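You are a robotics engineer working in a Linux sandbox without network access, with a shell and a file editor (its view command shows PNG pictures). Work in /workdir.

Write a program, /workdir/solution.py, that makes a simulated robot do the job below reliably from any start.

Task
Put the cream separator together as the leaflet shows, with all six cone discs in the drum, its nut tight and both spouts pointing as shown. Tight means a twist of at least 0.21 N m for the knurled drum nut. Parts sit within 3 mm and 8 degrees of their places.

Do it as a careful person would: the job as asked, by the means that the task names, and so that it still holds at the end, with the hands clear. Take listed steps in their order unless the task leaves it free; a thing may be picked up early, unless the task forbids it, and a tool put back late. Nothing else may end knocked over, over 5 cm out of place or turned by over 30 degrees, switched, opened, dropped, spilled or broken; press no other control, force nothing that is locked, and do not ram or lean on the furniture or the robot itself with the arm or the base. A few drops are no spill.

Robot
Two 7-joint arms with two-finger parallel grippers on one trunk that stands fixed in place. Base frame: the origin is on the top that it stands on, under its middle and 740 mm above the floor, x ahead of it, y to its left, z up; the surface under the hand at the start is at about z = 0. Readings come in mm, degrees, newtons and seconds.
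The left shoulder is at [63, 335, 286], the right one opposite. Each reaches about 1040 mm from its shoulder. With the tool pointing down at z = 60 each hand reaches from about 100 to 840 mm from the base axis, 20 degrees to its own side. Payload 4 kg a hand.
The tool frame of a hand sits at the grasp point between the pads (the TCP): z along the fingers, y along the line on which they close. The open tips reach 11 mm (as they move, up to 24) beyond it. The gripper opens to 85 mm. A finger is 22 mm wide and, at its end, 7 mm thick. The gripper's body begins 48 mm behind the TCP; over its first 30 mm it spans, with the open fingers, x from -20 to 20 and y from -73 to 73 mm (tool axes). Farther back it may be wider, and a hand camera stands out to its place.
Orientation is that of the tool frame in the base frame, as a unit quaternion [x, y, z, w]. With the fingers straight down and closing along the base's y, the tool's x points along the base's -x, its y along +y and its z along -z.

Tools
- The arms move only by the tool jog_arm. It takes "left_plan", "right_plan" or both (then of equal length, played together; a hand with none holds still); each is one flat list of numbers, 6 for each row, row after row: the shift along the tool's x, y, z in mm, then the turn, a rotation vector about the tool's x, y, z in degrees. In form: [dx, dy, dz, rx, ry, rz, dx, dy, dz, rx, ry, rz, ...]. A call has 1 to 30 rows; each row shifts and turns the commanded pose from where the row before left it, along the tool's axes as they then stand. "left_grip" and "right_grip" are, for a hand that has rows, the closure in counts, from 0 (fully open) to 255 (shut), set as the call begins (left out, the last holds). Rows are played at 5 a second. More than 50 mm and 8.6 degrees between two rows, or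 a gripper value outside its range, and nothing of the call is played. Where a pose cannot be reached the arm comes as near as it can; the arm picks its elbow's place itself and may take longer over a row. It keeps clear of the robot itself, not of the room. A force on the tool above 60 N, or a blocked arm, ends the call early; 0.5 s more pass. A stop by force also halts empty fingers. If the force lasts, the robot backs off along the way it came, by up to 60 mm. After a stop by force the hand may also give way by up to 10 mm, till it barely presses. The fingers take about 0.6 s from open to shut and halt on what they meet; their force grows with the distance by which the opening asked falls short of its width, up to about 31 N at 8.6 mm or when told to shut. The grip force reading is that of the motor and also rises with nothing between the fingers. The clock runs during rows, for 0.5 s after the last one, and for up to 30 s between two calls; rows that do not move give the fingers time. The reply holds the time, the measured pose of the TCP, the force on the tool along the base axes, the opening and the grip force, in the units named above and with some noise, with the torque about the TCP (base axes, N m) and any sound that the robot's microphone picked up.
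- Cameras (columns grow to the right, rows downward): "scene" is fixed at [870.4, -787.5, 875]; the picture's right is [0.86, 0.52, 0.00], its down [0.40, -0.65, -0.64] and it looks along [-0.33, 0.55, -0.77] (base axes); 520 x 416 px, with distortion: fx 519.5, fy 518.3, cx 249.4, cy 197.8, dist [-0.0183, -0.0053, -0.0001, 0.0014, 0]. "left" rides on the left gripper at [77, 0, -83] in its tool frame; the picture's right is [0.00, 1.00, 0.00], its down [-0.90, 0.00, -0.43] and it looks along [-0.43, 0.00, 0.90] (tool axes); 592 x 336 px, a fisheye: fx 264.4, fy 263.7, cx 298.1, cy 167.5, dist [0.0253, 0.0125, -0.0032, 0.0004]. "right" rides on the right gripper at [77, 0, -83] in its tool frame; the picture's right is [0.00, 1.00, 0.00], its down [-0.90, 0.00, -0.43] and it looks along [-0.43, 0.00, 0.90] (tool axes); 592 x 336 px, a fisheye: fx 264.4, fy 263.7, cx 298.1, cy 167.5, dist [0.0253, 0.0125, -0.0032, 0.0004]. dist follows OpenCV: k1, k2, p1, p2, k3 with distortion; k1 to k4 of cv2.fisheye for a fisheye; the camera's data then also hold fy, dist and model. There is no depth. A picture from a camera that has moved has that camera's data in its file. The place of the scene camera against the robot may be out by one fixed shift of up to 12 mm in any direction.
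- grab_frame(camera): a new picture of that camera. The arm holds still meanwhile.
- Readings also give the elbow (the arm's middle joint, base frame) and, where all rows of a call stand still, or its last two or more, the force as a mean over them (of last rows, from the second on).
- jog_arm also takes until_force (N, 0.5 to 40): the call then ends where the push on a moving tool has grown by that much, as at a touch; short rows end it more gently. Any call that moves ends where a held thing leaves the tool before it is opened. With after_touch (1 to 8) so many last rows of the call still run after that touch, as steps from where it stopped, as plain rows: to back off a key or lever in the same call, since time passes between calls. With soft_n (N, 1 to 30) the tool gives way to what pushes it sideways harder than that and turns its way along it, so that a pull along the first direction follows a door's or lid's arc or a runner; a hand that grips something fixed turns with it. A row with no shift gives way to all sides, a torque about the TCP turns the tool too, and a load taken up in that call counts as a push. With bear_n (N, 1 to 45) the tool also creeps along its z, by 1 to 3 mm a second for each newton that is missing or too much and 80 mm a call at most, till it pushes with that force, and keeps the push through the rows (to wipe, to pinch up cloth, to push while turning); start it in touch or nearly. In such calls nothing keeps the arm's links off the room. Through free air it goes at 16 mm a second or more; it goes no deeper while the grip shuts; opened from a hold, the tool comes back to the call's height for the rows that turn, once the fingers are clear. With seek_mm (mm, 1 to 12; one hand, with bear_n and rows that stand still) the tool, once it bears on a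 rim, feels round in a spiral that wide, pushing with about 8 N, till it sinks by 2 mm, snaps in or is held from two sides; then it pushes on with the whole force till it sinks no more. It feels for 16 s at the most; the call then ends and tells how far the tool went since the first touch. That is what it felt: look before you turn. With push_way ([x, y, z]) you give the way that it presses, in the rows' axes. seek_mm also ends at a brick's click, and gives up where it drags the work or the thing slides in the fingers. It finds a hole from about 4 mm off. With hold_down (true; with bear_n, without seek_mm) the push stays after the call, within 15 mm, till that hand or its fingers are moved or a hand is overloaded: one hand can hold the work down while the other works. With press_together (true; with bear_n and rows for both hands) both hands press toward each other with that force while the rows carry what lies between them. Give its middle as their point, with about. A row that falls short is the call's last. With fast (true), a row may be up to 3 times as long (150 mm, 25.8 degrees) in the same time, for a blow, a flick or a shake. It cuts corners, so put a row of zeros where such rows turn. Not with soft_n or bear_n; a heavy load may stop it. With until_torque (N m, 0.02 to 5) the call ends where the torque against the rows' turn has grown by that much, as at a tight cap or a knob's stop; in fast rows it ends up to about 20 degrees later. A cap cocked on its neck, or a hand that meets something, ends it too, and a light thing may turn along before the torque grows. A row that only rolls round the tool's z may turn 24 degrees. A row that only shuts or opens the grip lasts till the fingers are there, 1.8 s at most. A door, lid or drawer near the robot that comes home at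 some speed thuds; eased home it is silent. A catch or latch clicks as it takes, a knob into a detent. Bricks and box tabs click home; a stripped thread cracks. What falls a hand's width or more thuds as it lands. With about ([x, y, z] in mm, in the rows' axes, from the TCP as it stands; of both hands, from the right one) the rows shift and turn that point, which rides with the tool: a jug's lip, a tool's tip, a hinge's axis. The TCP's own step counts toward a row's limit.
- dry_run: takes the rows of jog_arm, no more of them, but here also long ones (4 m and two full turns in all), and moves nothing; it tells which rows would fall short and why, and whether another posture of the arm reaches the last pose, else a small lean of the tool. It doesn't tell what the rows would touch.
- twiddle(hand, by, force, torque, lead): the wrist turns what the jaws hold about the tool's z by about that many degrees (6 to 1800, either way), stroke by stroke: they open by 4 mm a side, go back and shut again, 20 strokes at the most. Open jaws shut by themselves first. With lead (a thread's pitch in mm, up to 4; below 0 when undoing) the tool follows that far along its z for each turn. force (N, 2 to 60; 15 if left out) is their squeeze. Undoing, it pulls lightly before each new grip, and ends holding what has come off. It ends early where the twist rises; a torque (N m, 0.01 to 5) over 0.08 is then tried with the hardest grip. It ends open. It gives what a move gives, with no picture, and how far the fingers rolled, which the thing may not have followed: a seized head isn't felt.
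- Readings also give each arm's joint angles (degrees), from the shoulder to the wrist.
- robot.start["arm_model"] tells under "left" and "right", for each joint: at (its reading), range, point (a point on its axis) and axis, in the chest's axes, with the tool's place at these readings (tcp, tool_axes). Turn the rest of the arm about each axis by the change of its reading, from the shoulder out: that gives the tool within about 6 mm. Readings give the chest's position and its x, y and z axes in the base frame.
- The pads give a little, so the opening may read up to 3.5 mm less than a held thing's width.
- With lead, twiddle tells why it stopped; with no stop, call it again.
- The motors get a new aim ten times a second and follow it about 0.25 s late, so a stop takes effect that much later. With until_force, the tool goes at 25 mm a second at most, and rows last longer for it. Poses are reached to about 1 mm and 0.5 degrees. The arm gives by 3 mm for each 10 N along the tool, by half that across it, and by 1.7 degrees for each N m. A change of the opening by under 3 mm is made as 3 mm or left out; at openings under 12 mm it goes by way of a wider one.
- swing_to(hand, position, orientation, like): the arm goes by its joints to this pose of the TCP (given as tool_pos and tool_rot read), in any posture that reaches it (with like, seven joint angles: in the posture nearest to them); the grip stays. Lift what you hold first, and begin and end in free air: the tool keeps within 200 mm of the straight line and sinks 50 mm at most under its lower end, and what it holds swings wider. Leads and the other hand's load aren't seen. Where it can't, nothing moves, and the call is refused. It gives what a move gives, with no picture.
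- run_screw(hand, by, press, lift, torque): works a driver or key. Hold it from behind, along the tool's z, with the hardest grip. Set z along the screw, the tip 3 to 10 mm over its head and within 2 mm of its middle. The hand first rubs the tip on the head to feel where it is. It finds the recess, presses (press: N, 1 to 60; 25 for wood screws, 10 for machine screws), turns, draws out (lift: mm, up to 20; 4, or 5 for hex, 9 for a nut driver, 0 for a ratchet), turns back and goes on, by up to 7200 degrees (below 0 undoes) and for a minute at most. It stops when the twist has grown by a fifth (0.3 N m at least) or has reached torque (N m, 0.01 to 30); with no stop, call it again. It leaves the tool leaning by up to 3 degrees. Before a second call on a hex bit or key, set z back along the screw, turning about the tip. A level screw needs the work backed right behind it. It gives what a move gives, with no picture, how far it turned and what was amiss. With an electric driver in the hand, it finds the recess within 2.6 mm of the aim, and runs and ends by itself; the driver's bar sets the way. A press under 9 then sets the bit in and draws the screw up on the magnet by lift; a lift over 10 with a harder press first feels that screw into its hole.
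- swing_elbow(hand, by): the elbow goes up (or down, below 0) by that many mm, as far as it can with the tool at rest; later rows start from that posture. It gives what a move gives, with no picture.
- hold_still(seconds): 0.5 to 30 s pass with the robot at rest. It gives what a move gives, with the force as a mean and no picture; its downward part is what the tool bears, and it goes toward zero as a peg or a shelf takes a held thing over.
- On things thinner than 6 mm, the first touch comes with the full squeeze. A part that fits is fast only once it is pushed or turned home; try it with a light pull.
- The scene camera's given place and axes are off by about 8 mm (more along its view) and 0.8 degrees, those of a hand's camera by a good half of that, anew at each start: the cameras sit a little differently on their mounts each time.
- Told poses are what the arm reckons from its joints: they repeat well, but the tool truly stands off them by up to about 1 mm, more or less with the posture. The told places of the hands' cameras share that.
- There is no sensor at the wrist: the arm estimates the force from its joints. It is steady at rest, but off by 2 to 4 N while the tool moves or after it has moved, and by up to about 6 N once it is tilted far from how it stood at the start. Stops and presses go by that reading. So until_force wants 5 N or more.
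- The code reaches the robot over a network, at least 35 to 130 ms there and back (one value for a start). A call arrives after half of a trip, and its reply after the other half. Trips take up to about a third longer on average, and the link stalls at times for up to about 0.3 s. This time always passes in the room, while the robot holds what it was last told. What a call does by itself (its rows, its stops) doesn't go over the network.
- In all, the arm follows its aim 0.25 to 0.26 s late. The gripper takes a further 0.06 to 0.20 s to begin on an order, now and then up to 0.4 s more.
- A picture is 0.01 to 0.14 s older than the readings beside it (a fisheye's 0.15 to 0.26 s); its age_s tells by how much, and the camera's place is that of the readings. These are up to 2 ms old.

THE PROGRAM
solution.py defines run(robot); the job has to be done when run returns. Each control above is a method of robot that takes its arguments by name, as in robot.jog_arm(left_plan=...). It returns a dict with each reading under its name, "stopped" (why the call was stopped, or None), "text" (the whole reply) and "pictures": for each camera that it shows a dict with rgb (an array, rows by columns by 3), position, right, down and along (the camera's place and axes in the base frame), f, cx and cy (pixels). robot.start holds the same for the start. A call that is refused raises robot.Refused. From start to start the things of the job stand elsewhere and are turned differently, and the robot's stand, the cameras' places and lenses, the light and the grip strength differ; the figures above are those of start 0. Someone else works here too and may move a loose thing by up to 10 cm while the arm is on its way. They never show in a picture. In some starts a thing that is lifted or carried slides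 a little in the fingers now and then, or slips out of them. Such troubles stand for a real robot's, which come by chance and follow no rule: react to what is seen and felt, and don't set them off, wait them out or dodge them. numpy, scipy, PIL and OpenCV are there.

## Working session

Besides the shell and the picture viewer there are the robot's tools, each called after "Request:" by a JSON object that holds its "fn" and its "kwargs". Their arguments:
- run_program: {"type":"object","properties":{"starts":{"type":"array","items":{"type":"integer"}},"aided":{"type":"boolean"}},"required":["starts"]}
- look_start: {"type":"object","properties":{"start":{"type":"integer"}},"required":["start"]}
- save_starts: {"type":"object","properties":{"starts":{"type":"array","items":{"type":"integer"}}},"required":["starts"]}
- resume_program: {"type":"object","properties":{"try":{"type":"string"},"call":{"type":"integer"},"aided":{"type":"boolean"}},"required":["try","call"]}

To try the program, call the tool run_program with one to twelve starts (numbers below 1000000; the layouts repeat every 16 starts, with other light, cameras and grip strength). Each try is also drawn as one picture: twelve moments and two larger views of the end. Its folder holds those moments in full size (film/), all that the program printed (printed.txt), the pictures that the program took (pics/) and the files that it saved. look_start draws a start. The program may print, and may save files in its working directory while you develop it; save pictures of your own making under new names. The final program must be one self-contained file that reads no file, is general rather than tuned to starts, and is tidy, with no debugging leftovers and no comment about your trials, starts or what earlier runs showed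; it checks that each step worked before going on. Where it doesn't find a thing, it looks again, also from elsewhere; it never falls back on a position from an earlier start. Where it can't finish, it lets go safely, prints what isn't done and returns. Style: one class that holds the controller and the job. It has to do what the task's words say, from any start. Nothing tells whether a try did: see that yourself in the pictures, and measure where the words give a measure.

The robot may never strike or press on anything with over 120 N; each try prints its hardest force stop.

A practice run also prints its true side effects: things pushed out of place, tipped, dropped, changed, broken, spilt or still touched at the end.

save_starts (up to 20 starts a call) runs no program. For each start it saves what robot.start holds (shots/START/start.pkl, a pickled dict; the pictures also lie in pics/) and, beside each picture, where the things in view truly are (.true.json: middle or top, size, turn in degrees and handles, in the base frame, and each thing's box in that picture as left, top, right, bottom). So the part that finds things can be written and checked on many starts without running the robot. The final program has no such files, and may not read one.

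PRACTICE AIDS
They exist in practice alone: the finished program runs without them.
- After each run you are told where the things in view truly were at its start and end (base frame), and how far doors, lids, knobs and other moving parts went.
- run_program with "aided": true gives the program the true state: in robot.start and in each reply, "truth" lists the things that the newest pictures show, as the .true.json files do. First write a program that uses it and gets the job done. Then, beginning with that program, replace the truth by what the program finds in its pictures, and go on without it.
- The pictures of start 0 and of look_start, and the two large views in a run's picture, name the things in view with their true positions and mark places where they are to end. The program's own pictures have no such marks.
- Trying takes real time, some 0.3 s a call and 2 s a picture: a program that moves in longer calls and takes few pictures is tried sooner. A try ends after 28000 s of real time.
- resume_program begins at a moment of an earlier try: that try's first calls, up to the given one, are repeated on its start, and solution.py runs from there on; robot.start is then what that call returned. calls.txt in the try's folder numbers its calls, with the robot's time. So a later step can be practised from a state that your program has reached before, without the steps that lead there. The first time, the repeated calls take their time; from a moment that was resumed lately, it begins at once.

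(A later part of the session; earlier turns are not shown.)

```bash
cd /workdir/dev; cat p3b_search.py p3c_fallen.py
```

```text
# ---------------------------------------------------------------------------------- searching

DIRECTIONS = 8
PAINTS = ('red', 'blue', 'yellow', 'black', 'pale')
FLAT, TIPPED = (4, 4, 0.3, 0.03, 0.03, 5), (4, 4, 1.5, 3, 3, 5)
CELL, MAP_CORNER, MAP_SIZE = 2, np.array([130, -760]), (340, 710)


def cells_of(points):
    return tuple(np.clip((points[:, :2] - MAP_CORNER) / CELL + 0.5, 0,
                         np.subtract(MAP_SIZE, 1)).astype(int).T)


def height_map(bodies, margin):
    """The height of the bodies over the table top, each grown sideways by the margin."""
    heights = np.zeros(MAP_SIZE, np.float32)
    for shape, pose in bodies:
        points = apply(pose, skin_of(shape))
        np.maximum.at(heights, cells_of(points), points[:, 2])
    size = 2 * round(margin / CELL) + 1
    return cv2.dilate(heights, cv2.getStructuringElement(cv2.MORPH_ELLIPSE, (size, size)))


def headroom(heights, tool, points):
    """How far the points, which ride with the tool, stay above everything beneath them."""
    points = apply(tool, points)
    return (points[:, 2] - heights[cells_of(points)]).min()


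def tones(image):
    """Redness, blueness and brightness on a scale that the exposure only shifts."""
    red, green, blue = np.moveaxis(np.log(image + 8), -1, 0)
    return np.stack([red - green, blue - green, (red + green + blue) / 3], -1)


def paint_shares(view, colours):
    """How much these colours look like each of the paints, against the wood round them."""
    red, blue, bright = np.moveaxis(tones(colours) - view.wood, -1, 0)
    shares = [np.minimum(red - 0.08, blue + red + 0.05 - 0.15) / 0.15,
              np.minimum(blue - 0.15, -red - 0.1) / 0.1,
              np.minimum((-blue - 0.08) / 0.15, (0.15 - red) / 0.1),
              np.minimum((-bright - 0.45) / 0.4, (0.4 - np.abs(red)) / 0.2),
              np.minimum(blue - 0.04, 0.02 - red) / 0.07 * (bright > -0.1) * (red > -0.2)]
    return np.clip(shares, 0, 1)


def open_pixels(view, bodies, boards):
    """Which pixels show neither the camera's own hand, nor one of the bodies, nor a board's edge."""
    mask = np.ones(view.image.shape[:2], np.uint8)
    for group, margin in ((view.hand_bodies, 11), (bodies, 5)):
        for shape, pose in group:
            for piece in shape:
                pixels = project(view, apply(pose, skin_of([piece])[::3])).astype(np.int32)
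                cv2.fillConvexPoly(mask, cv2.convexHull(pixels), 0)
        mask = cv2.erode(mask, np.ones((margin, margin), np.uint8))
    for (piece,), pose in boards:
        edges = project(view, apply(pose @ piece.pose, piece.creases))
        cv2.polylines(mask, list(edges.round().astype(np.int32)), True, 0, 3)
    return mask


def layers_of(views, bodies, boards=()):
    """A function that gives, for a height, maps of the edges and paints that would lie there.

    The bodies and the boards' edges are known already, and are left out.
    """
    xs, ys = (corner + CELL * np.arange(size) for corner, size in zip(MAP_CORNER, MAP_SIZE))
    masks = [open_pixels(view, bodies, boards) for view in views]
    angles = np.arange(DIRECTIONS)[:, None, None] * np.float32(2 * np.pi / DIRECTIONS)

    @functools.cache
    def layer(height):
        total = np.zeros((DIRECTIONS + len(PAINTS), len(xs), len(ys)), np.float32)
        weights = np.full(total.shape[1:], 0.01, np.float32)
        for view, mask in zip(views, masks):
            near = slice(*np.searchsorted(ys, view.pose[1, 3] + np.array([-330, 330])))
            if near.stop - near.start < 3:
                continue
            points = np.stack(np.meshgrid(xs, ys[near], [height], indexing='ij'), -1)[:, :, 0]
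            pixels = project(view, points)
            weight = unit(view.pose[:3, 3] - points)[..., 2] ** 4
            weight *= in_picture(view, pixels) * sample(mask, pixels)
            plan = sample(view.image, pixels)
            gx, gy = (cv2.Sobel(plan, -1, 1 - k, k, scale=1 / 8) for k in (1, 0))
            xx, yy, xy = ((a * b).sum(2) for a, b in ((gx, gx), (gy, gy), (gx, gy)))
            across = np.sqrt(np.abs((xx + yy) / 2 + (xx - yy) / 2 * np.cos(angles) + xy * np.sin(angles)))
            excess = np.maximum(across - np.roll(across, DIRECTIONS // 2, axis=0), 0) ** 2
            edges = [e - cv2.blur(e, (11, 11)) for e in excess / (excess + 8 ** 2)]
            total[:, :, near] += weight * np.concatenate([edges, paint_shares(view, plan)])
            weights[:, near] += weight
        return (total / weights * 100).astype(np.int8)

    return layer


def painted(shape, pose, eye, others=()):
    """Points on a shape's coloured faces that the eye sees, and the numbers of their paints."""
    points, paints = [np.zeros((0, 3))], []
    for piece in shape:
        if piece.paint in PAINTS:
            spots, normals = surface(piece, pose, 150)
            spots = spots[(unit(eye - spots) * normals).sum(1) > 0.3]
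            points.append(spots[~hidden(spots, eye, [(shape, pose), *others])][:25])
            paints += [PAINTS.index(piece.paint)] * len(points[-1])
    return np.vstack(points), np.array(paints, int)


def candidates(layer, shape, attitudes, free, count=8):
    """The likeliest poses of a shape in the free cells of the map.

    Each attitude is a pose at the origin and the yaws by which it is tried.
    """
    rows, columns = MAP_SIZE
    best, which, poses = np.full(MAP_SIZE, -1, np.float32), np.zeros(MAP_SIZE, int), []
    for rest, yaws in attitudes:
        eye = apply(rest, shape[0].middle) + 3000 * Z
        edges, directions = (
            np.vstack([a[::len(a) // 70 + 1] for a in arrays])
            for arrays in zip(*(outline([piece], rest, eye, [(shape, rest)]) for piece in shape)))
        spots, paints = painted(shape, rest, eye)
        for yaw in yaws:
            normals = np.round((bearing(directions.T) + yaw + 90) / 180 * DIRECTIONS).astype(int)
            score = np.zeros(MAP_SIZE, np.float32)
            for points, maps, weight in ((edges, normals % DIRECTIONS, 1),
                                         (spots, paints + DIRECTIONS, 0.2)):
                total = np.zeros(MAP_SIZE, np.int16)
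                cells = np.round(apply(turn(Z * yaw), points) / (CELL, CELL, 5)).astype(int)
                for (i, j, level), k in zip(cells, maps):
                    part = layer(5 * level)[k, max(i, 0):rows + min(i, 0), max(j, 0):columns + min(j, 0)]
                    total[max(-i, 0):rows - max(i, 0), max(-j, 0):columns - max(j, 0)] += part
                score += total * np.float32(weight / max(len(points), 1))
            which[score > best] = len(poses)
            best = np.maximum(best, score)
            poses.append(turn(Z * yaw) @ rest)
    best[~free] = -1
    for _ in range(count):
        row, column = (int(c) for c in np.unravel_index(best.argmax(), MAP_SIZE))
        yield shift(*(MAP_CORNER + (row * CELL, column * CELL)), 0) @ poses[which[row, column]]
        cv2.circle(best, (column, row), 10, -1, -1)


def paint_match(views, shape, pose, others=()):
    """The share of a shape's coloured faces that show their paint in the views."""
    shares = []
    for view in views:
        points, paints = painted(shape, pose, view.pose[:3, 3], [*others, *view.hand_bodies])
        pixels = project(view, points)
        seen = in_picture(view, pixels)
        if seen.any():
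            colours = sample(view.image, pixels[None, seen])[0]
            shares += list(paint_shares(view, colours)[paints[seen], np.arange(seen.sum())])
    return np.mean(shares) if shares else 0.0


def own_up(pose):
    """The direction of that axis of a thing which points upward."""
    axis = np.abs(pose[2, :3]).argmax()
    return pose[:3, axis] * np.sign(pose[2, axis])


def resting(kind, pose, floor=0):
    return raised(pose, floor - apply(pose, skin_of(SHAPES[kind]))[:, 2].min())


def attitudes(kind):
    """The ways in which a thing may stand on the table or on a board, as candidates wants them."""
    level, all_round = np.eye(4), range(0, 360, 6)
    if kind in FIXTURES:
        return [(level, all_round if kind == 'stand' else np.arange(-15, 15.1, 1.5))]
    if kind == 'crank' or 'spout' in kind:
        return [(resting(kind, turn(X * 90 * (kind == 'crank')), floor), all_round) for floor in (0, 10)]
    skin = skin_of(SHAPES[kind])
    foot = np.hypot(*skin[skin[:, 2] < 0.1, :2].T).max()
    tilts = np.degrees(np.arcsin(np.minimum(10 / foot / np.array([2.6, 1.8, 1.25]), 0.55)))
    return [*((resting(kind, level, floor), [0]) for floor in (0, 10)),
            *((resting(kind, turn(Y * tilt)), range(0, 360, 45)) for tilt in tilts)]


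def rests(shape, pose, ground):
    """The ways in which a shape can rest about there: as given, level, or over a board's edge."""
    skin = skin_of(shape)
    pivot = apply(pose, skin.mean(0))

    def lowered(attitude):
        return raised(attitude, -headroom(ground, attitude, skin))

    level = lowered(turn(swing(own_up(pose), Z), pivot) @ pose)
    found = [pose] + [level] * bool(np.abs(level - pose).max() > 0.6 or is_tipped(pose))
    points = apply(level, skin)
    borne = points[:, 2] < ground[cells_of(points)] + 6
    if points[:, 2].min() > 0.5 and not ground[cells_of(points)].all():
        away = unit((pivot - points[borne].mean(0)) * (1, 1, 0))
        for tilt in range(2, 40, 2):
            tipped = lowered(turn(np.cross(Z, away) * tilt, pivot) @ level)
            if apply(tipped, skin)[:, 2].min() < 0.5:
                return [*found, tipped]
    return found


def is_tipped(pose):
    return angle_between(own_up(pose), Z) > 1


def nearest_views(views, pose, count=2):
    return sorted(views, key=lambda view: norm((view.pose - pose)[:2, 3]))[:count]


def other_attitudes(views, kind, guess, others):
    """The three likeliest poses of a thing about where a guess has it, in whatever attitude."""
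    shape, offsets = SHAPES[kind], grid((15, 1.5), (15, 1.5), (0, 1))
    middle = skin_of(shape).mean(0)
    poses = [turn(Z * yaw) @ rest for rest, yaws in attitudes(kind) for yaw in yaws]
    poses = [shift((apply(guess, middle) - apply(pose, middle)) * (1, 1, 0)) @ pose for pose in poses]
    poses = sorted(poses, key=lambda pose: norm(rotation_vector(inverse(guess) @ pose)))[:26]
    scores = np.array([slide(nearest_views(views, guess), shape, pose, offsets, others) for pose in poses])
    return [shift(offsets[scores[k].argmax()]) @ poses[k] for k in np.argsort(-scores.max(1))[:3]]


def best_of(*fits):
    return max(fits, key=lambda fit: fit[1])


def ranked(fits):
    return sorted(fits, key=lambda fit: -fit[1])


def rated(views, shape, pose, spread, others, reaches=(4, 3, 2)):
    """The refined pose, and a score that counts its paints as well as its edges."""
    pose, score = refine(views, shape, pose, spread, others, reaches)
    return pose, score + 0.2 * paint_match(views, shape, pose, others)


def best_fit(views, kind, guesses, ground, others):
    """The pose near one of the guesses in which a thing fits the views best, and its score."""
    shape, fits = SHAPES[kind], []
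    for guess in guesses:
        nearest = nearest_views(views, guess)
        for pose in [guess] if kind in FIXTURES else rests(shape, guess, ground):
            tipped = is_tipped(pose)
            pose, score = rated(nearest, shape, pose, TIPPED if tipped else FLAT, others)
            if tipped:
                beneath = ground[cells_of(apply(pose, skin_of(shape) * 1.15))]
                score -= 0.03 if np.ptp(beneath) > 5 else 0.1
            fits.append((pose, score))
    return best_of(*fits)


def nudged(views, shape, pose, others, offsets, turns=((0, 0, 0),), about=None, toll=0):
    """The best of the poses that one of the turns and one of the offsets give.

    about: the point about which it turns, if not its origin. toll: what each mm of offset costs.
    """
    poses = [turn(vector, pose[:3, 3] if about is None else about) @ pose for vector in turns]
    scores = np.array([slide(views, shape, turned, offsets, others) for turned in poses])
    which, where = np.unravel_index((scores - toll * norm(offsets)).argmax(), scores.shape)
    return shift(offsets[where]) @ poses[which]


def aimed(views, kind, pose, others):
    """A spout's pose, turned about its axis so that its pipe fits best, and how well that shows."""
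    body, piece = SHAPES[kind]
    others, near = [([body], pose), *others], grid((1.5, 0.75), (1.5, 0.75), (0, 1))

    def merit(turned):
        return (slide(views, [piece], turned, near, others).max()
                + paint_match(views, [piece], turned, others))

    pose = max((pose @ turn(Z * yaw) for yaw in range(0, 360, 3)), key=merit)
    pose, score = refine(views, [piece], pose, (0.1, 0.1, 0.5, 0.1, 0.1, 3), others, (4, 3, 2), pose)
    share = paint_match(views, [piece], pose, others)
    return pose, score + 0.2 * share if share > 0.18 else share


# ---------------------------------------------------------------------------------- fallen parts

TILTS_AT_REST = {'crank': (90, -90), 'drum bottom': (0, 30, 108), 'sealing ring': (0, 22),
                 'cone disc': (0, 35, 126, 150, 180), 'drum hood': (0, 90, 126, 180),
                 'drum nut': (0, 90), 'float': (0, 20, 134), 'milk tank': (0, 20, 61, 180),
                 'tap': (85,)}
REVERSIBLE = ('sealing ring', 'drum nut')
ANYHOW = (5, 5, 4, 10, 10, 10)


def main_body(kind):
    """A part's shape without a pipe, if it has one."""
    return SHAPES[kind][:1] if 'spout' in kind else SHAPES[kind]


def middle_of(kind, pose):
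    return apply(pose, skin_of(main_body(kind)).mean(0))


def fallen_attitudes(kind):
    """The ways in which a part may lie after a fall, as candidates wants them."""
    spacing = 6 if kind in ('crank', 'drum bottom', 'tap') else 15
    centred = shift(-middle_of(kind, np.eye(4)))
    return [(resting(kind, turn(X * tilt) @ centred, floor), range(0, 360, spacing if tilt % 180 else 360))
            for tilt in TILTS_AT_REST.get(kind, (0, 20, 90, 160, 180)) for floor in (0, 10)]


def all_attitudes(kind):
    """Attitudes of a part whose axis points evenly in all directions."""
    if kind == 'crank':
        return [turn(Z * yaw) @ turn(X * side) for side in (90, -90) for yaw in range(0, 360, 6)]
    heights = np.linspace(1, -1, 200)[:101 if kind in REVERSIBLE else None]
    return [turn(swing(Z, np.sqrt(1 - z * z) * heading(137.5 * k) + z * Z)) for k, z in enumerate(heights)]


def softened(view):
    gradients = [1.8 * cv2.GaussianBlur(gradient, (0, 0), 1.5) for gradient in view.gradients]
    return SimpleNamespace(**{**vars(view), 'gradients': gradients})


def rough_poses(views, kind, place, extent, supports):
    """For each attitude, where a part fits best near a place when it lies on one of the height maps."""
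    shape, views, fits = main_body(kind), [softened(view) for view in views], []
    skin = np.random.default_rng(0).permutation(skin_of(shape))[:250]
    across = grid(*[(extent, 2 if extent < 15 else 3)] * 2, (0, 1))
    for attitude in all_attitudes(kind):
        pose = shift(place * (1, 1, 0)) @ attitude @ shift(-skin.mean(0))
        points = (apply(pose, skin) + across[:, None]).reshape(-1, 3)
        lifts = [(heights[cells_of(points)] - points[:, 2]).reshape(len(across), -1).max(1).round()
                 for heights in supports]
        offsets = np.unique(np.vstack([across + np.outer(lift, Z) for lift in lifts]), axis=0)
        level = Z * np.median(offsets[:, 2])
        scores = slide(views, shape, shift(level) @ pose, offsets - level)
        fits.append((shift(offsets[scores.argmax()]) @ pose, scores.max()))
    return [pose for pose, _ in ranked(fits)]


def credibility(views, shape, pose, others):
    """From 0, for a pose that the views don't cover or that is a known twin's, to 1."""
    for other, place in others:
        least = 2.3 if place[2, 3] > 100 else 10
        if other is shape and norm((pose - place)[:3, 3]) < least:
            return 0
    shares = [len(traced(view, shape, pose, others)[0]) / len(outline(shape, pose, view.pose[:3, 3])[0])
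              for view in views]
    return min(1.7 * np.mean(shares), 1)


def showing_through(views, shape, pose, others):
    """How clearly the outlines of known bodies show where a part in this pose would cover them."""
    strengths = [np.zeros(40)]
    for view, (other, place) in itertools.product(views, others):
        if norm((place - pose)[:2, 3]) < 150:
            edges = edges_near(view, other, place, 1, [body for body in others if body[1] is not place])
            if edges:
                covered = hidden(edges.points, view.pose[:3, 3], [(shape, pose)])
                strengths.append(edges.strength.max(1)[covered])
    return np.concatenate(strengths).mean()


def fit_anyhow(views, kind, place, extent, supports, others):
    """The pose near a place, in whatever attitude, in which a part fits the views best, and its score."""
    def fitted(shape, poses, reaches):
        skin, fits = skin_of(shape)[::3], []
        for pose in poses:
            pose, score = rated(views, shape, pose, ANYHOW, others, reaches)
            sunk = -max(headroom(heights, pose, skin) for heights in supports)
            fits.append((pose, score * credibility(views, shape, pose, others) - 0.04 * max(sunk - 2.5, 0)))
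        return ranked(fits)

    body = main_body(kind)
    flip = turn(X * 180, Z * skin_of(body)[:, 2].max() / 2)
    fits = fitted(body, rough_poses(views, kind, place, extent, supports)[:24], (6, 4, 3))
    poses = [pose for pose, _ in fits[:4]]
    fits = fitted(body, poses + [pose @ flip for pose in poses[:2]], (4, 3, 2))
    if 'spout' in kind:
        fits = fitted(SHAPES[kind], [aimed(views[:2], kind, pose, others)[0] for pose, _ in fits], (3, 2))
    pose, score = fits[0]
    return pose @ flip if kind in REVERSIBLE and pose[2, 2] < 0 else pose, score
```

```bash
cd /workdir/dev; cat p4_arm.py; sed -n 1,330p p5_job.py
```

```text
# ---------------------------------------------------------------------------------- the arms

HANDS = ('right', 'left')
OTHER = {'right': 'left', 'left': 'right'}
SIDE = {'right': -1, 'left': 1}
SHOULDER = {hand: np.array([62, 335 * SIDE[hand], 286.0]) for hand in HANDS}
UPPER_ARM, FOREARM, HAND = 421, 314, 310
PARKED = {hand: shift(470, SIDE[hand] * 450, 300) @ pointing_down(0) for hand in HANDS}
PARKED_JOINTS = {hand: [-16 * SIDE[hand], 22, 0, 80, 0, 78, -16 * SIDE[hand]] for hand in HANDS}
FELL_SHORT = ('out of reach', 'would meet', 'was blocked', 'leant on')


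def elbow_for(hand, tool):
    """The highest place of the elbow for a tool pose, and the wrist's place."""
    wrist = tool[:3, 3] - HAND * tool[:3, 2]
    span = wrist - SHOULDER[hand]
    length = norm(span)
    along = min((length ** 2 + UPPER_ARM ** 2 - FOREARM ** 2) / (2 * length), UPPER_ARM)
    upward = unit(Z - span * span[2] / length ** 2)
    return (SHOULDER[hand] + along * span / length + np.sqrt(UPPER_ARM ** 2 - along ** 2) * upward,
            wrist)


def slack(hand, tool):
    """How far the arm stays within its limits at a tool pose, roughly in degrees."""
    elbow, wrist = elbow_for(hand, tool)
    length = norm(wrist - SHOULDER[hand])
    forearm = (wrist - elbow) @ tool[:3, :3]
    bend = angle_between(forearm, Z)
    twisted = abs(bearing(forearm)) if tool[2, 2] < -0.75 else 0
    from_trunk = max(wrist[0], abs(wrist[1]) - 100) - 170
    from_other_arm = min(SIDE[hand] * wrist[1], SIDE[hand] * tool[1, 3]) + 250
    return min(min(724 - length, length - 260, from_trunk, from_other_arm) / 2,
               113 - bend, bend - 12, 160 - twisted)


def twist(hand, tool):
    """How far the wrist is twisted. Under a hand that leans steeply, much twist lowers the elbow."""
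    elbow, wrist = elbow_for(hand, tool)
    return abs(bearing((wrist - elbow) @ tool[:3, :3]))


def lean_of(tool):
    return angle_between(tool[:3, 2], -Z)


def outward(hand, place):
    """The bearing of a place from the shoulder: the yaw at which the wrist is least twisted."""
    return bearing(place - SHOULDER[hand])


def within_reach(hand, tool, limit):
    """The tool's pose, drawn toward the middle of the arm's range by up to limit if it lies beyond."""
    for _ in range(limit // 3):
        if slack(hand, tool) > 0:
            break
        toward = SHOULDER[hand] + 480 * heading(outward(hand, tool[:3, 3])) - tool[:3, 3]
        tool = shift(3 * unit(toward * (1, 1, 0))) @ tool
    return tool


def straight_way(hand, start, goal, step):
    """Poses from start to goal, one for each row; the wrist turns the way round that it can."""
    def coordinates(tool):
        lean = swing(-Z, tool[:3, 2])
        middle = outward(hand, elbow_for(hand, tool)[1])
        yaw = bearing((turn(-lean) @ tool)[:3, 0])
        return np.r_[tool[:3, 3], lean, middle + wrap(yaw - middle)]

    first = coordinates(start)
    change = coordinates(goal) - first
    turning = norm(change[3:6]) + abs(change[6])
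    count = max(1, int(np.ceil(max(norm(change[:3]) / step, turning / 8.2))))
    return [shift(c[:3]) @ turn(c[3:6]) @ pointing_down(c[6])
            for c in first + np.outer(np.arange(1, count + 1) / count, change)]


def way_over(hand, start, goal, heights, points):
    """Poses that lead the tool, and the points that ride with it, over a height map to the goal."""
    way = [start, *straight_way(hand, start, goal, 44)]
    needed = np.array([pose[2, 3] + 22 - headroom(heights, pose, points) for pose in way])
    needed = np.maximum(needed, np.maximum(np.r_[needed[1:], 0], np.r_[0, needed[:-1]]))
    needed = np.maximum(needed, [pose[2, 3] for pose in way])
    levels = np.minimum(np.maximum.accumulate(needed), np.maximum.accumulate(needed[::-1])[::-1])
    way = [within_reach(hand, raised(pose, level - pose[2, 3]), 12) for pose, level in zip(way, levels)]
    return way[int(levels[0] < start[2, 3] + 1):] + [goal] * int(np.abs(way[-1] - goal).max() > 0.01)


def is_passable(hand, way):
    return all(slack(hand, pose) > -2 for pose in way)


def can_get_to(hand, tool, heights):
    """Whether an open hand can come to a pose from its parking place, and so go back too."""
    return is_passable(hand, way_over(hand, PARKED[hand], tool, heights, hand_points(85)))


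def rows_along(poses):
    return [np.r_[change[:3, 3], rotation_vector(change)]
            for change in (inverse(a) @ b for a, b in zip(poses, poses[1:]))]


def rolls(angle):
    """Rows that turn the tool about its own axis."""
    count = int(abs(angle) // 20) + 1
    return [np.r_[0, 0, 0, 0, 0, angle / count]] * count


def arm_points(hand, tool):
    """Points along the underside of the upper arm and the forearm."""
    elbow, wrist = elbow_for(hand, tool)
    return np.vstack([np.linspace(SHOULDER[hand], elbow, 24)[4:], np.linspace(elbow, wrist, 12)]) - 58 * Z


def hand_boxes(opening):
    """Boxes round one half of the hand, its camera and the wrist: two corners and a spacing of points."""
    tip, half = tip_reach(opening), opening / 2
    return [((-11, half, tip - 12), (11, half + 7, tip), 5),
            ((-14, half, tip - 30), (14, half + 15, tip - 12), 9),
            ((-20, half, -48), (20, half + 28, tip - 30), 13),
            ((-20, 0, -78), (20, 50 + 0.27 * opening, -48), 14),
            ((40, 0, -100), (92, 15, -66), 15),
            ((-40, 0, -100), (40, 40, -78), 16), ((-44, 0, -310), (44, 44, -140), 30)]


@functools.lru_cache(32)
def hand_points(opening):
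    """Points all over the hand, in the tool's frame."""
    points = np.vstack([
        np.stack(np.meshgrid(*(np.linspace(a, b, int((b - a) / step) + 2) for a, b in zip(low, high))),
                 -1).reshape(-1, 3) for low, high, step in hand_boxes(opening)])
    return np.vstack([points, points * (1, -1, 1)])


def fouls(opening, points, margin=0):
    """Whether the hand, coming in along its fingers, meets one of these points in the tool's frame."""
    points = np.c_[points[:, 0], np.abs(points[:, 1]), points[:, 2]]
    return any(((points[:, :2] + margin > low[:2]).all(1) & (points - margin < high).all(1)).any()
               for low, high, _ in hand_boxes(opening))


def hands_clash(between, held_width, openings):
    """Whether a hand that comes in and shuts meets the other one, which then opens and leaves.

    between: the pose of the hand that comes, in the other one's frame.
    """
    holding = apply(inverse(between), hand_points(held_width))
    come = apply(between, hand_points(min(openings)))
    return (any(fouls(opening, holding, 3) for opening in openings)
            or any(fouls(held_width + play, come, 3) for play in (0, 12)))

# ---------------------------------------------------------------------------------- the job

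def grip_of(width, tips, leans=(0,), wall=0, slant=0, spacing=15, to_seat=True, awkward=0, swivel=3,
            press=0, at=0):
    """A way to grip a part: the width between the fingers, and the height of their tips on it.

    leans: by how much the hand may lean. wall, slant: the radius and slope of a pinched wall.
    spacing: the angle between grasps. to_seat: whether the fingers have room at the seat.
    swivel: by how much a picture may find the part turned between the pads.
    press: by how much the tips may press on the top that the part lies on.
    at: how far along the part's x the gripped piece stands.
    """
    return SimpleNamespace(**locals())


def rescue_grip(width, height, **more):
    """A grip from any side on a fallen part, at this height on it."""
    return grip_of(width, height, **{'leans': range(-170, 181, 10), 'to_seat': False, **more})


def step_of(kind, seat, entry, *grips, yaw=None, drop=0, proud=0, leeway=2.5):
    """One step of the leaflet.

    seat: the part's height on the stand. entry: how far above that it meets what guides it.
    yaw: its turn against the stand, if that matters. drop: how far above its seat it is let go.
    proud: how far above its seat it stays till it is screwed down.
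    leeway: how far from its seat it may seem to be afterwards.
    """
    return SimpleNamespace(kind=kind, seat=shift(0, 0, seat) @ turn(Z * (yaw or 0)), entry=entry,
                           grips=grips, round=yaw is None, drop=drop, proud=proud, leeway=leeway, way=-Z)


LEANS = (0, 8, -8, 16, -16, 24, -24)
LEAFLET = [
    SimpleNamespace(kind='crank', seat=shift(50, 0, 74.4) @ turn(Y * 90), entry=32,
                    grips=[grip_of(7.9, 21, (28, 22, 34))], round=False, drop=0, proud=0, leeway=2.5, way=-X),
    step_of('drum bottom', 111.7, 12, grip_of(16, 57, LEANS)),
    step_of('sealing ring', 127.7, 68, grip_of(56, -8, spacing=30), grip_of(56, -4, awkward=8),
            grip_of(56, -0.5, awkward=16, press=2.5), drop=9.5),
    *(step_of('cone disc', 132 + 4.55 * k, 63 - 4.55 * k, grip_of(48, -3),
              grip_of(48, -1, awkward=16, press=3), drop=max(5 - 4 * k, 1.5), leeway=4) for k in range(6)),
    step_of('drum hood', 131.7, 63, grip_of(58.2, 10, LEANS[:5])),
    step_of('drum nut', 181, 14, grip_of(28.2, 2, (0, 11, -11, 22, -22, 33, -33), spacing=5), proud=8.1),
    step_of('skim milk spout', 99.6, 95, grip_of(79.4, 62.5),
            grip_of(8.9, 54, LEANS, wall=39.2, to_seat=False), yaw=230),
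    step_of('cream spout', 161.6, 33, grip_of(8.9, 29, LEANS[:5], wall=39.2),
            grip_of(79.4, 36.5, awkward=8), yaw=310),
    step_of('float chamber', 197.6, 6, grip_of(8.9, 24, LEANS, wall=39.2), grip_of(79.4, 36.5, awkward=8)),
    step_of('float', 209.3, 31, grip_of(11.4, 15, LEANS)),
    step_of('milk tank', 233.6, 6, grip_of(5.5, 60, LEANS[:5], wall=69.4, slant=6.3)),
    step_of('tap', 245.3, 18, grip_of(21.6, 77, LEANS, swivel=0.1)),
]
BY_THE_SKIRT = rescue_grip(5, 3.5, wall=41.6)
BY_THE_LIP, BY_BOTH_ENDS = rescue_grip(8.9, 35, wall=39.2), rescue_grip(41.6, 20.8, wall=31, slant=90)
RESCUE_GRIPS = {
    'crank': [rescue_grip(21.4, 54, at=54)],
    'drum bottom': [rescue_grip(58, 12), rescue_grip(16, 44)],
    'cone disc': [rescue_grip(48, 0.9)],
    'drum hood': [rescue_grip(58.2, 14)],
    'drum nut': [rescue_grip(28.2, 8, leans=range(-50, 51, 5), to_seat=True),
                 rescue_grip(28.2, 6, leans=range(-90, 91, 10))],
    'skim milk spout': [rescue_grip(67.6, 33.8, wall=31, slant=90), rescue_grip(8.9, 61, wall=39.2),
                        rescue_grip(5, 7, wall=41.6)],
    'cream spout': [BY_BOTH_ENDS, BY_THE_LIP, BY_THE_SKIRT],
    'float chamber': [BY_BOTH_ENDS, BY_THE_LIP, BY_THE_SKIRT],
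    'float': [rescue_grip(44, 6.5), rescue_grip(11.4, 21)],
    'milk tank': [rescue_grip(5.5, 75, wall=71.1, slant=6.3), BY_THE_SKIRT],
    'tap': [rescue_grip(21.6, 84, leans=range(-55, 56, 5), to_seat=True),
            *(rescue_grip(9.4, height) for height in (52, 36, 26, 16)), rescue_grip(21.6, 84)],
}
LOOSE_PARTS = ('skim milk spout', 'cream spout', 'milk tank', 'float chamber', 'crank', 'float',
               'drum hood', 'drum bottom', 'drum nut')
TOURS = [[*(('left', 610, y, 0) for y in (80, 250, 420)),
          *(('right', 610, y, 0) for y in (-600, -430, -260, -90))],
         [('right', 500, -200, -90), ('right', 500, -330, 90), ('right', 500, -520, 90),
          ('left', 500, 150, 90), ('left', 500, 330, -90)]]
DOUBTFUL, SURE, CLEAR = 0.3, 0.46, 0.6
TOLL = 0.007
NUT_PITCH, NUT_STROKE, NUT_TORQUE = 1.5, 260, 0.3
NO_WAY = -100
DRAG = 60
TAP_ROCKS = 4
STEEPEST = 50
MEETING = np.array([420, 0, 450])
SECOND_AIMS = np.array([(0, 0), (0, 0), (1.3, 0), (-1.3, 0), (0, 1.1), (0, -1.1),
                        (1.8, 1.5), (-1.8, -1.5), (1.8, -1.5), (-1.8, 1.5)])


def crank_grasp(lean):
    """The tool's pose in the crank's frame for a pinch of its arm, close to the hub."""
    lying = shift(0, 0, 20.9) @ turn(Z * 180) @ turn(X * 90)
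    corner = shift(-23.5, 0, -5) @ pointing_down(0) @ turn(-Y * lean)
    return lying @ corner @ shift(-11, 0, -tip_reach(7.9))


def grasps(step):
    """The ways to hold a part that stands: each a grip, the tool's pose and the direction from
    which the hand comes, both in the part's frame, and how awkward it is."""
    for grip in step.grips:
        behind = shift(0, 0, -tip_reach(grip.width))
        for lean in grip.leans:
            if step.kind == 'crank':
                yield grip, crank_grasp(lean), Y, abs(lean - grip.leans[0])
                continue
            aside = np.sign(lean) * min(abs(lean) / 3, 4)
            tips = grip.tips + (11 - abs(aside)) * np.sin(np.radians(abs(lean)))
            for side, spin in itertools.product((-1, 1) if grip.wall else (0,), range(-165, 195, grip.spacing)):
                pipe_hidden, pipe_in_the_way = abs(spin) > 105, side and abs(spin + 90 * side) < 40
                if step.round or not (pipe_hidden or pipe_in_the_way):
                    place = turn(Z * spin) @ shift(0, side * grip.wall, tips) @ turn(-X * side * grip.slant)
                    grasp = place @ pointing_down(0) @ turn(Y * lean) @ shift(aside, 0, 0) @ behind
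                    yield grip, grasp, Z, abs(lean) + grip.awkward


def rescue_grasps(kind, pose):
    """The ways to take a fallen part from above, just to get it off the table."""
    skin, spins = skin_of(SHAPES[kind])[::3], [turn(Z * spin) for spin in range(0, 360, 15)]
    for rank, grip in enumerate(RESCUE_GRIPS.get(kind, ())):
        for side, lean in itertools.product((-1, 1) if grip.wall else (0,), grip.leans):
            place = shift(0, side * grip.wall, grip.tips) @ turn(-X * side * grip.slant)
            place = place @ pointing_down(0) @ turn(Y * lean)
            for spin, aside, depth in itertools.product(spins, (-5, 0, 5), (3, 7)):
                grasp = shift(grip.at, 0, 0) @ spin @ place @ shift(aside, 0, depth - tip_reach(grip.width))
                _, closing, along = (pose @ grasp)[2, :3]
                if along < -0.64 and abs(closing) < 0.3:
                    points = apply(inverse(grasp), skin)
                    if not any(fouls(min(grip.width + play, 85.3), points) for play in (3, 9, 18)):
                        askew = lean_of(pose @ grasp) / 3 + 10 * abs(closing) + abs(aside)
                        yield grip, grasp, -grasp[:3, 2], 30 + 6 * rank + askew - depth


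def stood_back(hand, tool):
    """A tool pose, drawn back from a meeting of the hands and toward the hand's own side."""
    return shift(0, SIDE[hand] * 80, 0) @ tool @ shift(0, 0, -80)


def meeting_poses(kind, tools):
    """Poses of a part at which both hands, at these tool poses on it, come from their own sides."""
    across = tools['right'][:3, 2] - tools['left'][:3, 2]
    centred = turn(swing(unit(across), Y)) @ shift(-(tools['right'] + tools['left'])[:3, 3] / 2)
    weight_at = middle_of(kind, np.eye(4))
    for roll, pitch in itertools.product((0, 20, -20), range(0, 360, 15)):
        pose = shift(MEETING) @ turn(X * roll) @ turn(Y * pitch) @ centred
        hands = [(hand, pose @ tool) for hand, tool in tools.items()]
        if all(tool[2, 2] < 0.1 for _, tool in hands):
            ease = min(min(slack(hand, tool), slack(hand, stood_back(hand, tool)),
                           (115 - twist(hand, tool)) / 2, 20) for hand, tool in hands)
            lever = sum(abs(np.cross(apply(pose, weight_at) - tool[:3, 3], Z) @ tool[:3, 1])
                        for _, tool in hands)
            if ease > 0:
                yield pose, ease - lever / 8 - abs(roll) / 10


def ways_to_leave(load):
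    """Attitudes in which a held part can be left on the table, and whether it is meant to lie so.

    Where the hand can't lean far enough for that, the part is left to topple.
    """
    if load.kind == 'tap':
        lying = [turn(X * 85) @ turn(Z * spin) for spin in range(0, 360, 10)]
        yield resting('tap', min(lying, key=lambda pose: lean_of(pose @ inverse(load.held)))), False
    meant = turn(X * 90 * (load.kind == 'crank'))
    lean = swing(-Z, (meant @ inverse(load.held))[:3, 2])
    for limit in (45, 0):
        excess = max(norm(lean) - limit, 0)
        yield resting(load.kind, turn(-unit(lean) * excess) @ meant), not excess


def misfit(step, pose):
    """How far a part, in the stand's frame, is from its seat in mm; 1.6 degrees count as one."""
    skin, off = skin_of(SHAPES[step.kind]), inverse(step.seat) @ pose
    middle = (skin.min(0) + skin.max(0)) / 2
    angle = tilt_of(off) if step.round else norm(rotation_vector(off))
    return max(norm(apply(off, middle) - middle), angle / 1.6)


class Assembler:
    """Drives both arms and puts the separator together."""

    def __init__(self, robot):
        self.robot, self.state = robot, robot.start
        self.mount = dict.fromkeys(HANDS, MOUNT)
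        self.hand = 'left'
        self.stand = None
        self.things = []
        self.fitted = []
        self.load = None
        self.released = None
        self.lost = None
        self.tried = []

    # ------------------------------------------------------------------ what is known

    def tool(self, hand=None):
        hand = hand or self.hand
        pose = shift(self.state[f'{hand}_tool_pos'])
        pose[:3, :3] = Rotation.from_quat(self.state[f'{hand}_tool_rot']).as_matrix()
        return pose

    def opening(self):
        return self.state[f'{self.hand}_opening']

    def sag(self):
        """How far the elbow is below its highest place."""
        return elbow_for(self.hand, self.tool())[0][2] - self.state[f'{self.hand}_elbow'][2]

    def holds(self, grip):
        return max(grip.width - 5, 1.2) < self.opening() < grip.width + (4.5 if grip.wall else 2.5)

    def carries(self):
        return self.holds(self.load.grip) and not self.load.gone

    def known(self, kind):
        return next((thing for thing in self.things if thing.kind == kind), None)

    def remember(self, kind, pose):
        self.things.append(SimpleNamespace(kind=kind, pose=pose, fallen=False))

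    def forget(self, thing):
        self.things = [other for other in self.things if other is not thing]

    def lose(self, pose, release=None):
        """Notes about where the current part was lost, and how it would be held on its seat."""
        self.lost, self.released = SimpleNamespace(place=pose[:3, 3], release=release), None

    def machine(self):
        """The stand and the parts that are on it, as bodies."""
        if self.stand is None:
            return []
        return [(SHAPES['stand'], self.stand),
                *((SHAPES[part.kind], self.stand @ part.seat) for part in self.fitted)]

    def bodies(self, but=None, without=()):
        return self.machine() + [(SHAPES[thing.kind], thing.pose) for thing in self.things
                                 if thing is not but and thing.kind not in without]

    def current_step(self):
        return LEAFLET[min(len(self.fitted), len(LEAFLET) - 1)]

    def obstacles(self, margin):
        """The height map to keep above; a part that was let go or lost may be on its seat."""
        step, bodies = self.current_step(), self.bodies()
        if self.released or self.lost:
            bodies.append((SHAPES[step.kind], raised(self.stand @ step.seat, step.proud + 6)))
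        return height_map(bodies, margin)

    def tops(self):
        """The flat bodies that a part can stand on."""
        return [*((SHAPES[thing.kind], thing.pose) for thing in self.things if thing.kind in BOARDS),
                *((shape[:1], pose) for shape, pose in self.machine()[:1])]

    def ground(self):
        return cv2.morphologyEx(height_map(self.tops(), 0), cv2.MORPH_CLOSE, np.ones((3, 3)))

    def heap(self):
        """The height map of all that a fallen part can lie on."""
        return height_map(self.bodies(without=['leaflet']), 0)

    # ------------------------------------------------------------------ moving

    def play(self, rows, opening=None, **options):
        """Plays the rows; tells whether they ran to their end."""
        if opening is not None:
            options[f'{self.hand}_grip'] = int(np.clip(round((85.3 - opening) / 0.3345), 0, 255))
        for first in range(0, len(rows), 30):
            options[f'{self.hand}_plan'] = np.ravel(rows[first:first + 30]).tolist()
            self.state = self.robot.jog_arm(**options)
            if self.load and 'left the tool' in (self.state['stopped'] or ''):
                self.load.gone = True
            if self.state['stopped'] or any(words in self.state['text'] for words in FELL_SHORT):
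                return False
        return True

    def move(self, *goals, step=45, rest=0, **options):
        poses = [self.tool()]
        for goal in goals:
            poses += straight_way(self.hand, poses[-1], goal, step)
        return self.play(rows_along(poses) + [np.zeros(6)] * rest, **options)

    def settle(self, goal):
        for _ in range(2):
            change = inverse(self.tool()) @ goal
            if norm(change[:3, 3]) < 0.7 and norm(rotation_vector(change)) < 0.6:
                break
            self.move(goal, step=20, rest=1)

    def push(self, goal, way, force):
        """Goes toward the goal till something resists; tells how far it stays short."""
        self.move(goal, step=5, until_force=force)
        return (goal - self.tool())[:3, 3] @ way

    def bear_down(self, force, rows, **options):
        return self.play(rows, bear_n=force, push_way=(-Z @ self.tool()[:3, :3]).tolist(), **options)

    def set_fingers(self, opening):
        self.play([np.zeros(6)], opening)

    def travel(self, goal, opening=None):
        """Takes the tool and its load to the goal, over everything on the way."""
        points = hand_points(self.opening())
        if opening is not None:
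            points = np.vstack([points, hand_points(opening)])
        if self.load:
            points = np.vstack([points, apply(self.load.held, skin_of(SHAPES[self.load.kind])[::5])])
        hand, heights = self.hand, self.obstacles(16)
        way = way_over(hand, self.tool(), goal, heights, points)
        if not is_passable(hand, way):
            round_about = way_over(hand, self.tool(), PARKED[hand], heights, points)
            round_about += way_over(hand, PARKED[hand], goal, heights, points)
            way = round_about if is_passable(hand, round_about) else way
        if not self.move(*way, step=49, rest=1, opening=opening):
            raise RuntimeError(f'the {self.load.kind} left the fingers' if self.load and self.load.gone
                               else f'the {hand} arm was stopped on its way')
        if self.sag() > 35:
            self.state = self.robot.swing_elbow(hand=hand, by=self.sag())

    def is_parked(self):
        return SIDE[self.hand] * self.tool()[1, 3] > 400 and self.tool()[2, 3] > 280

    def is_tangled(self):
        """Whether the arm has left the posture that all plans assume: elbow up, wrist bent down."""
        joints = np.array(self.state[f'{self.hand}_joint angles'])
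        return self.sag() > 35 or joints[5] < 0 or np.abs(joints).max() > 172

    def park(self):
        try:
            if not self.is_parked():
                self.travel(PARKED[self.hand])
        except RuntimeError:
```

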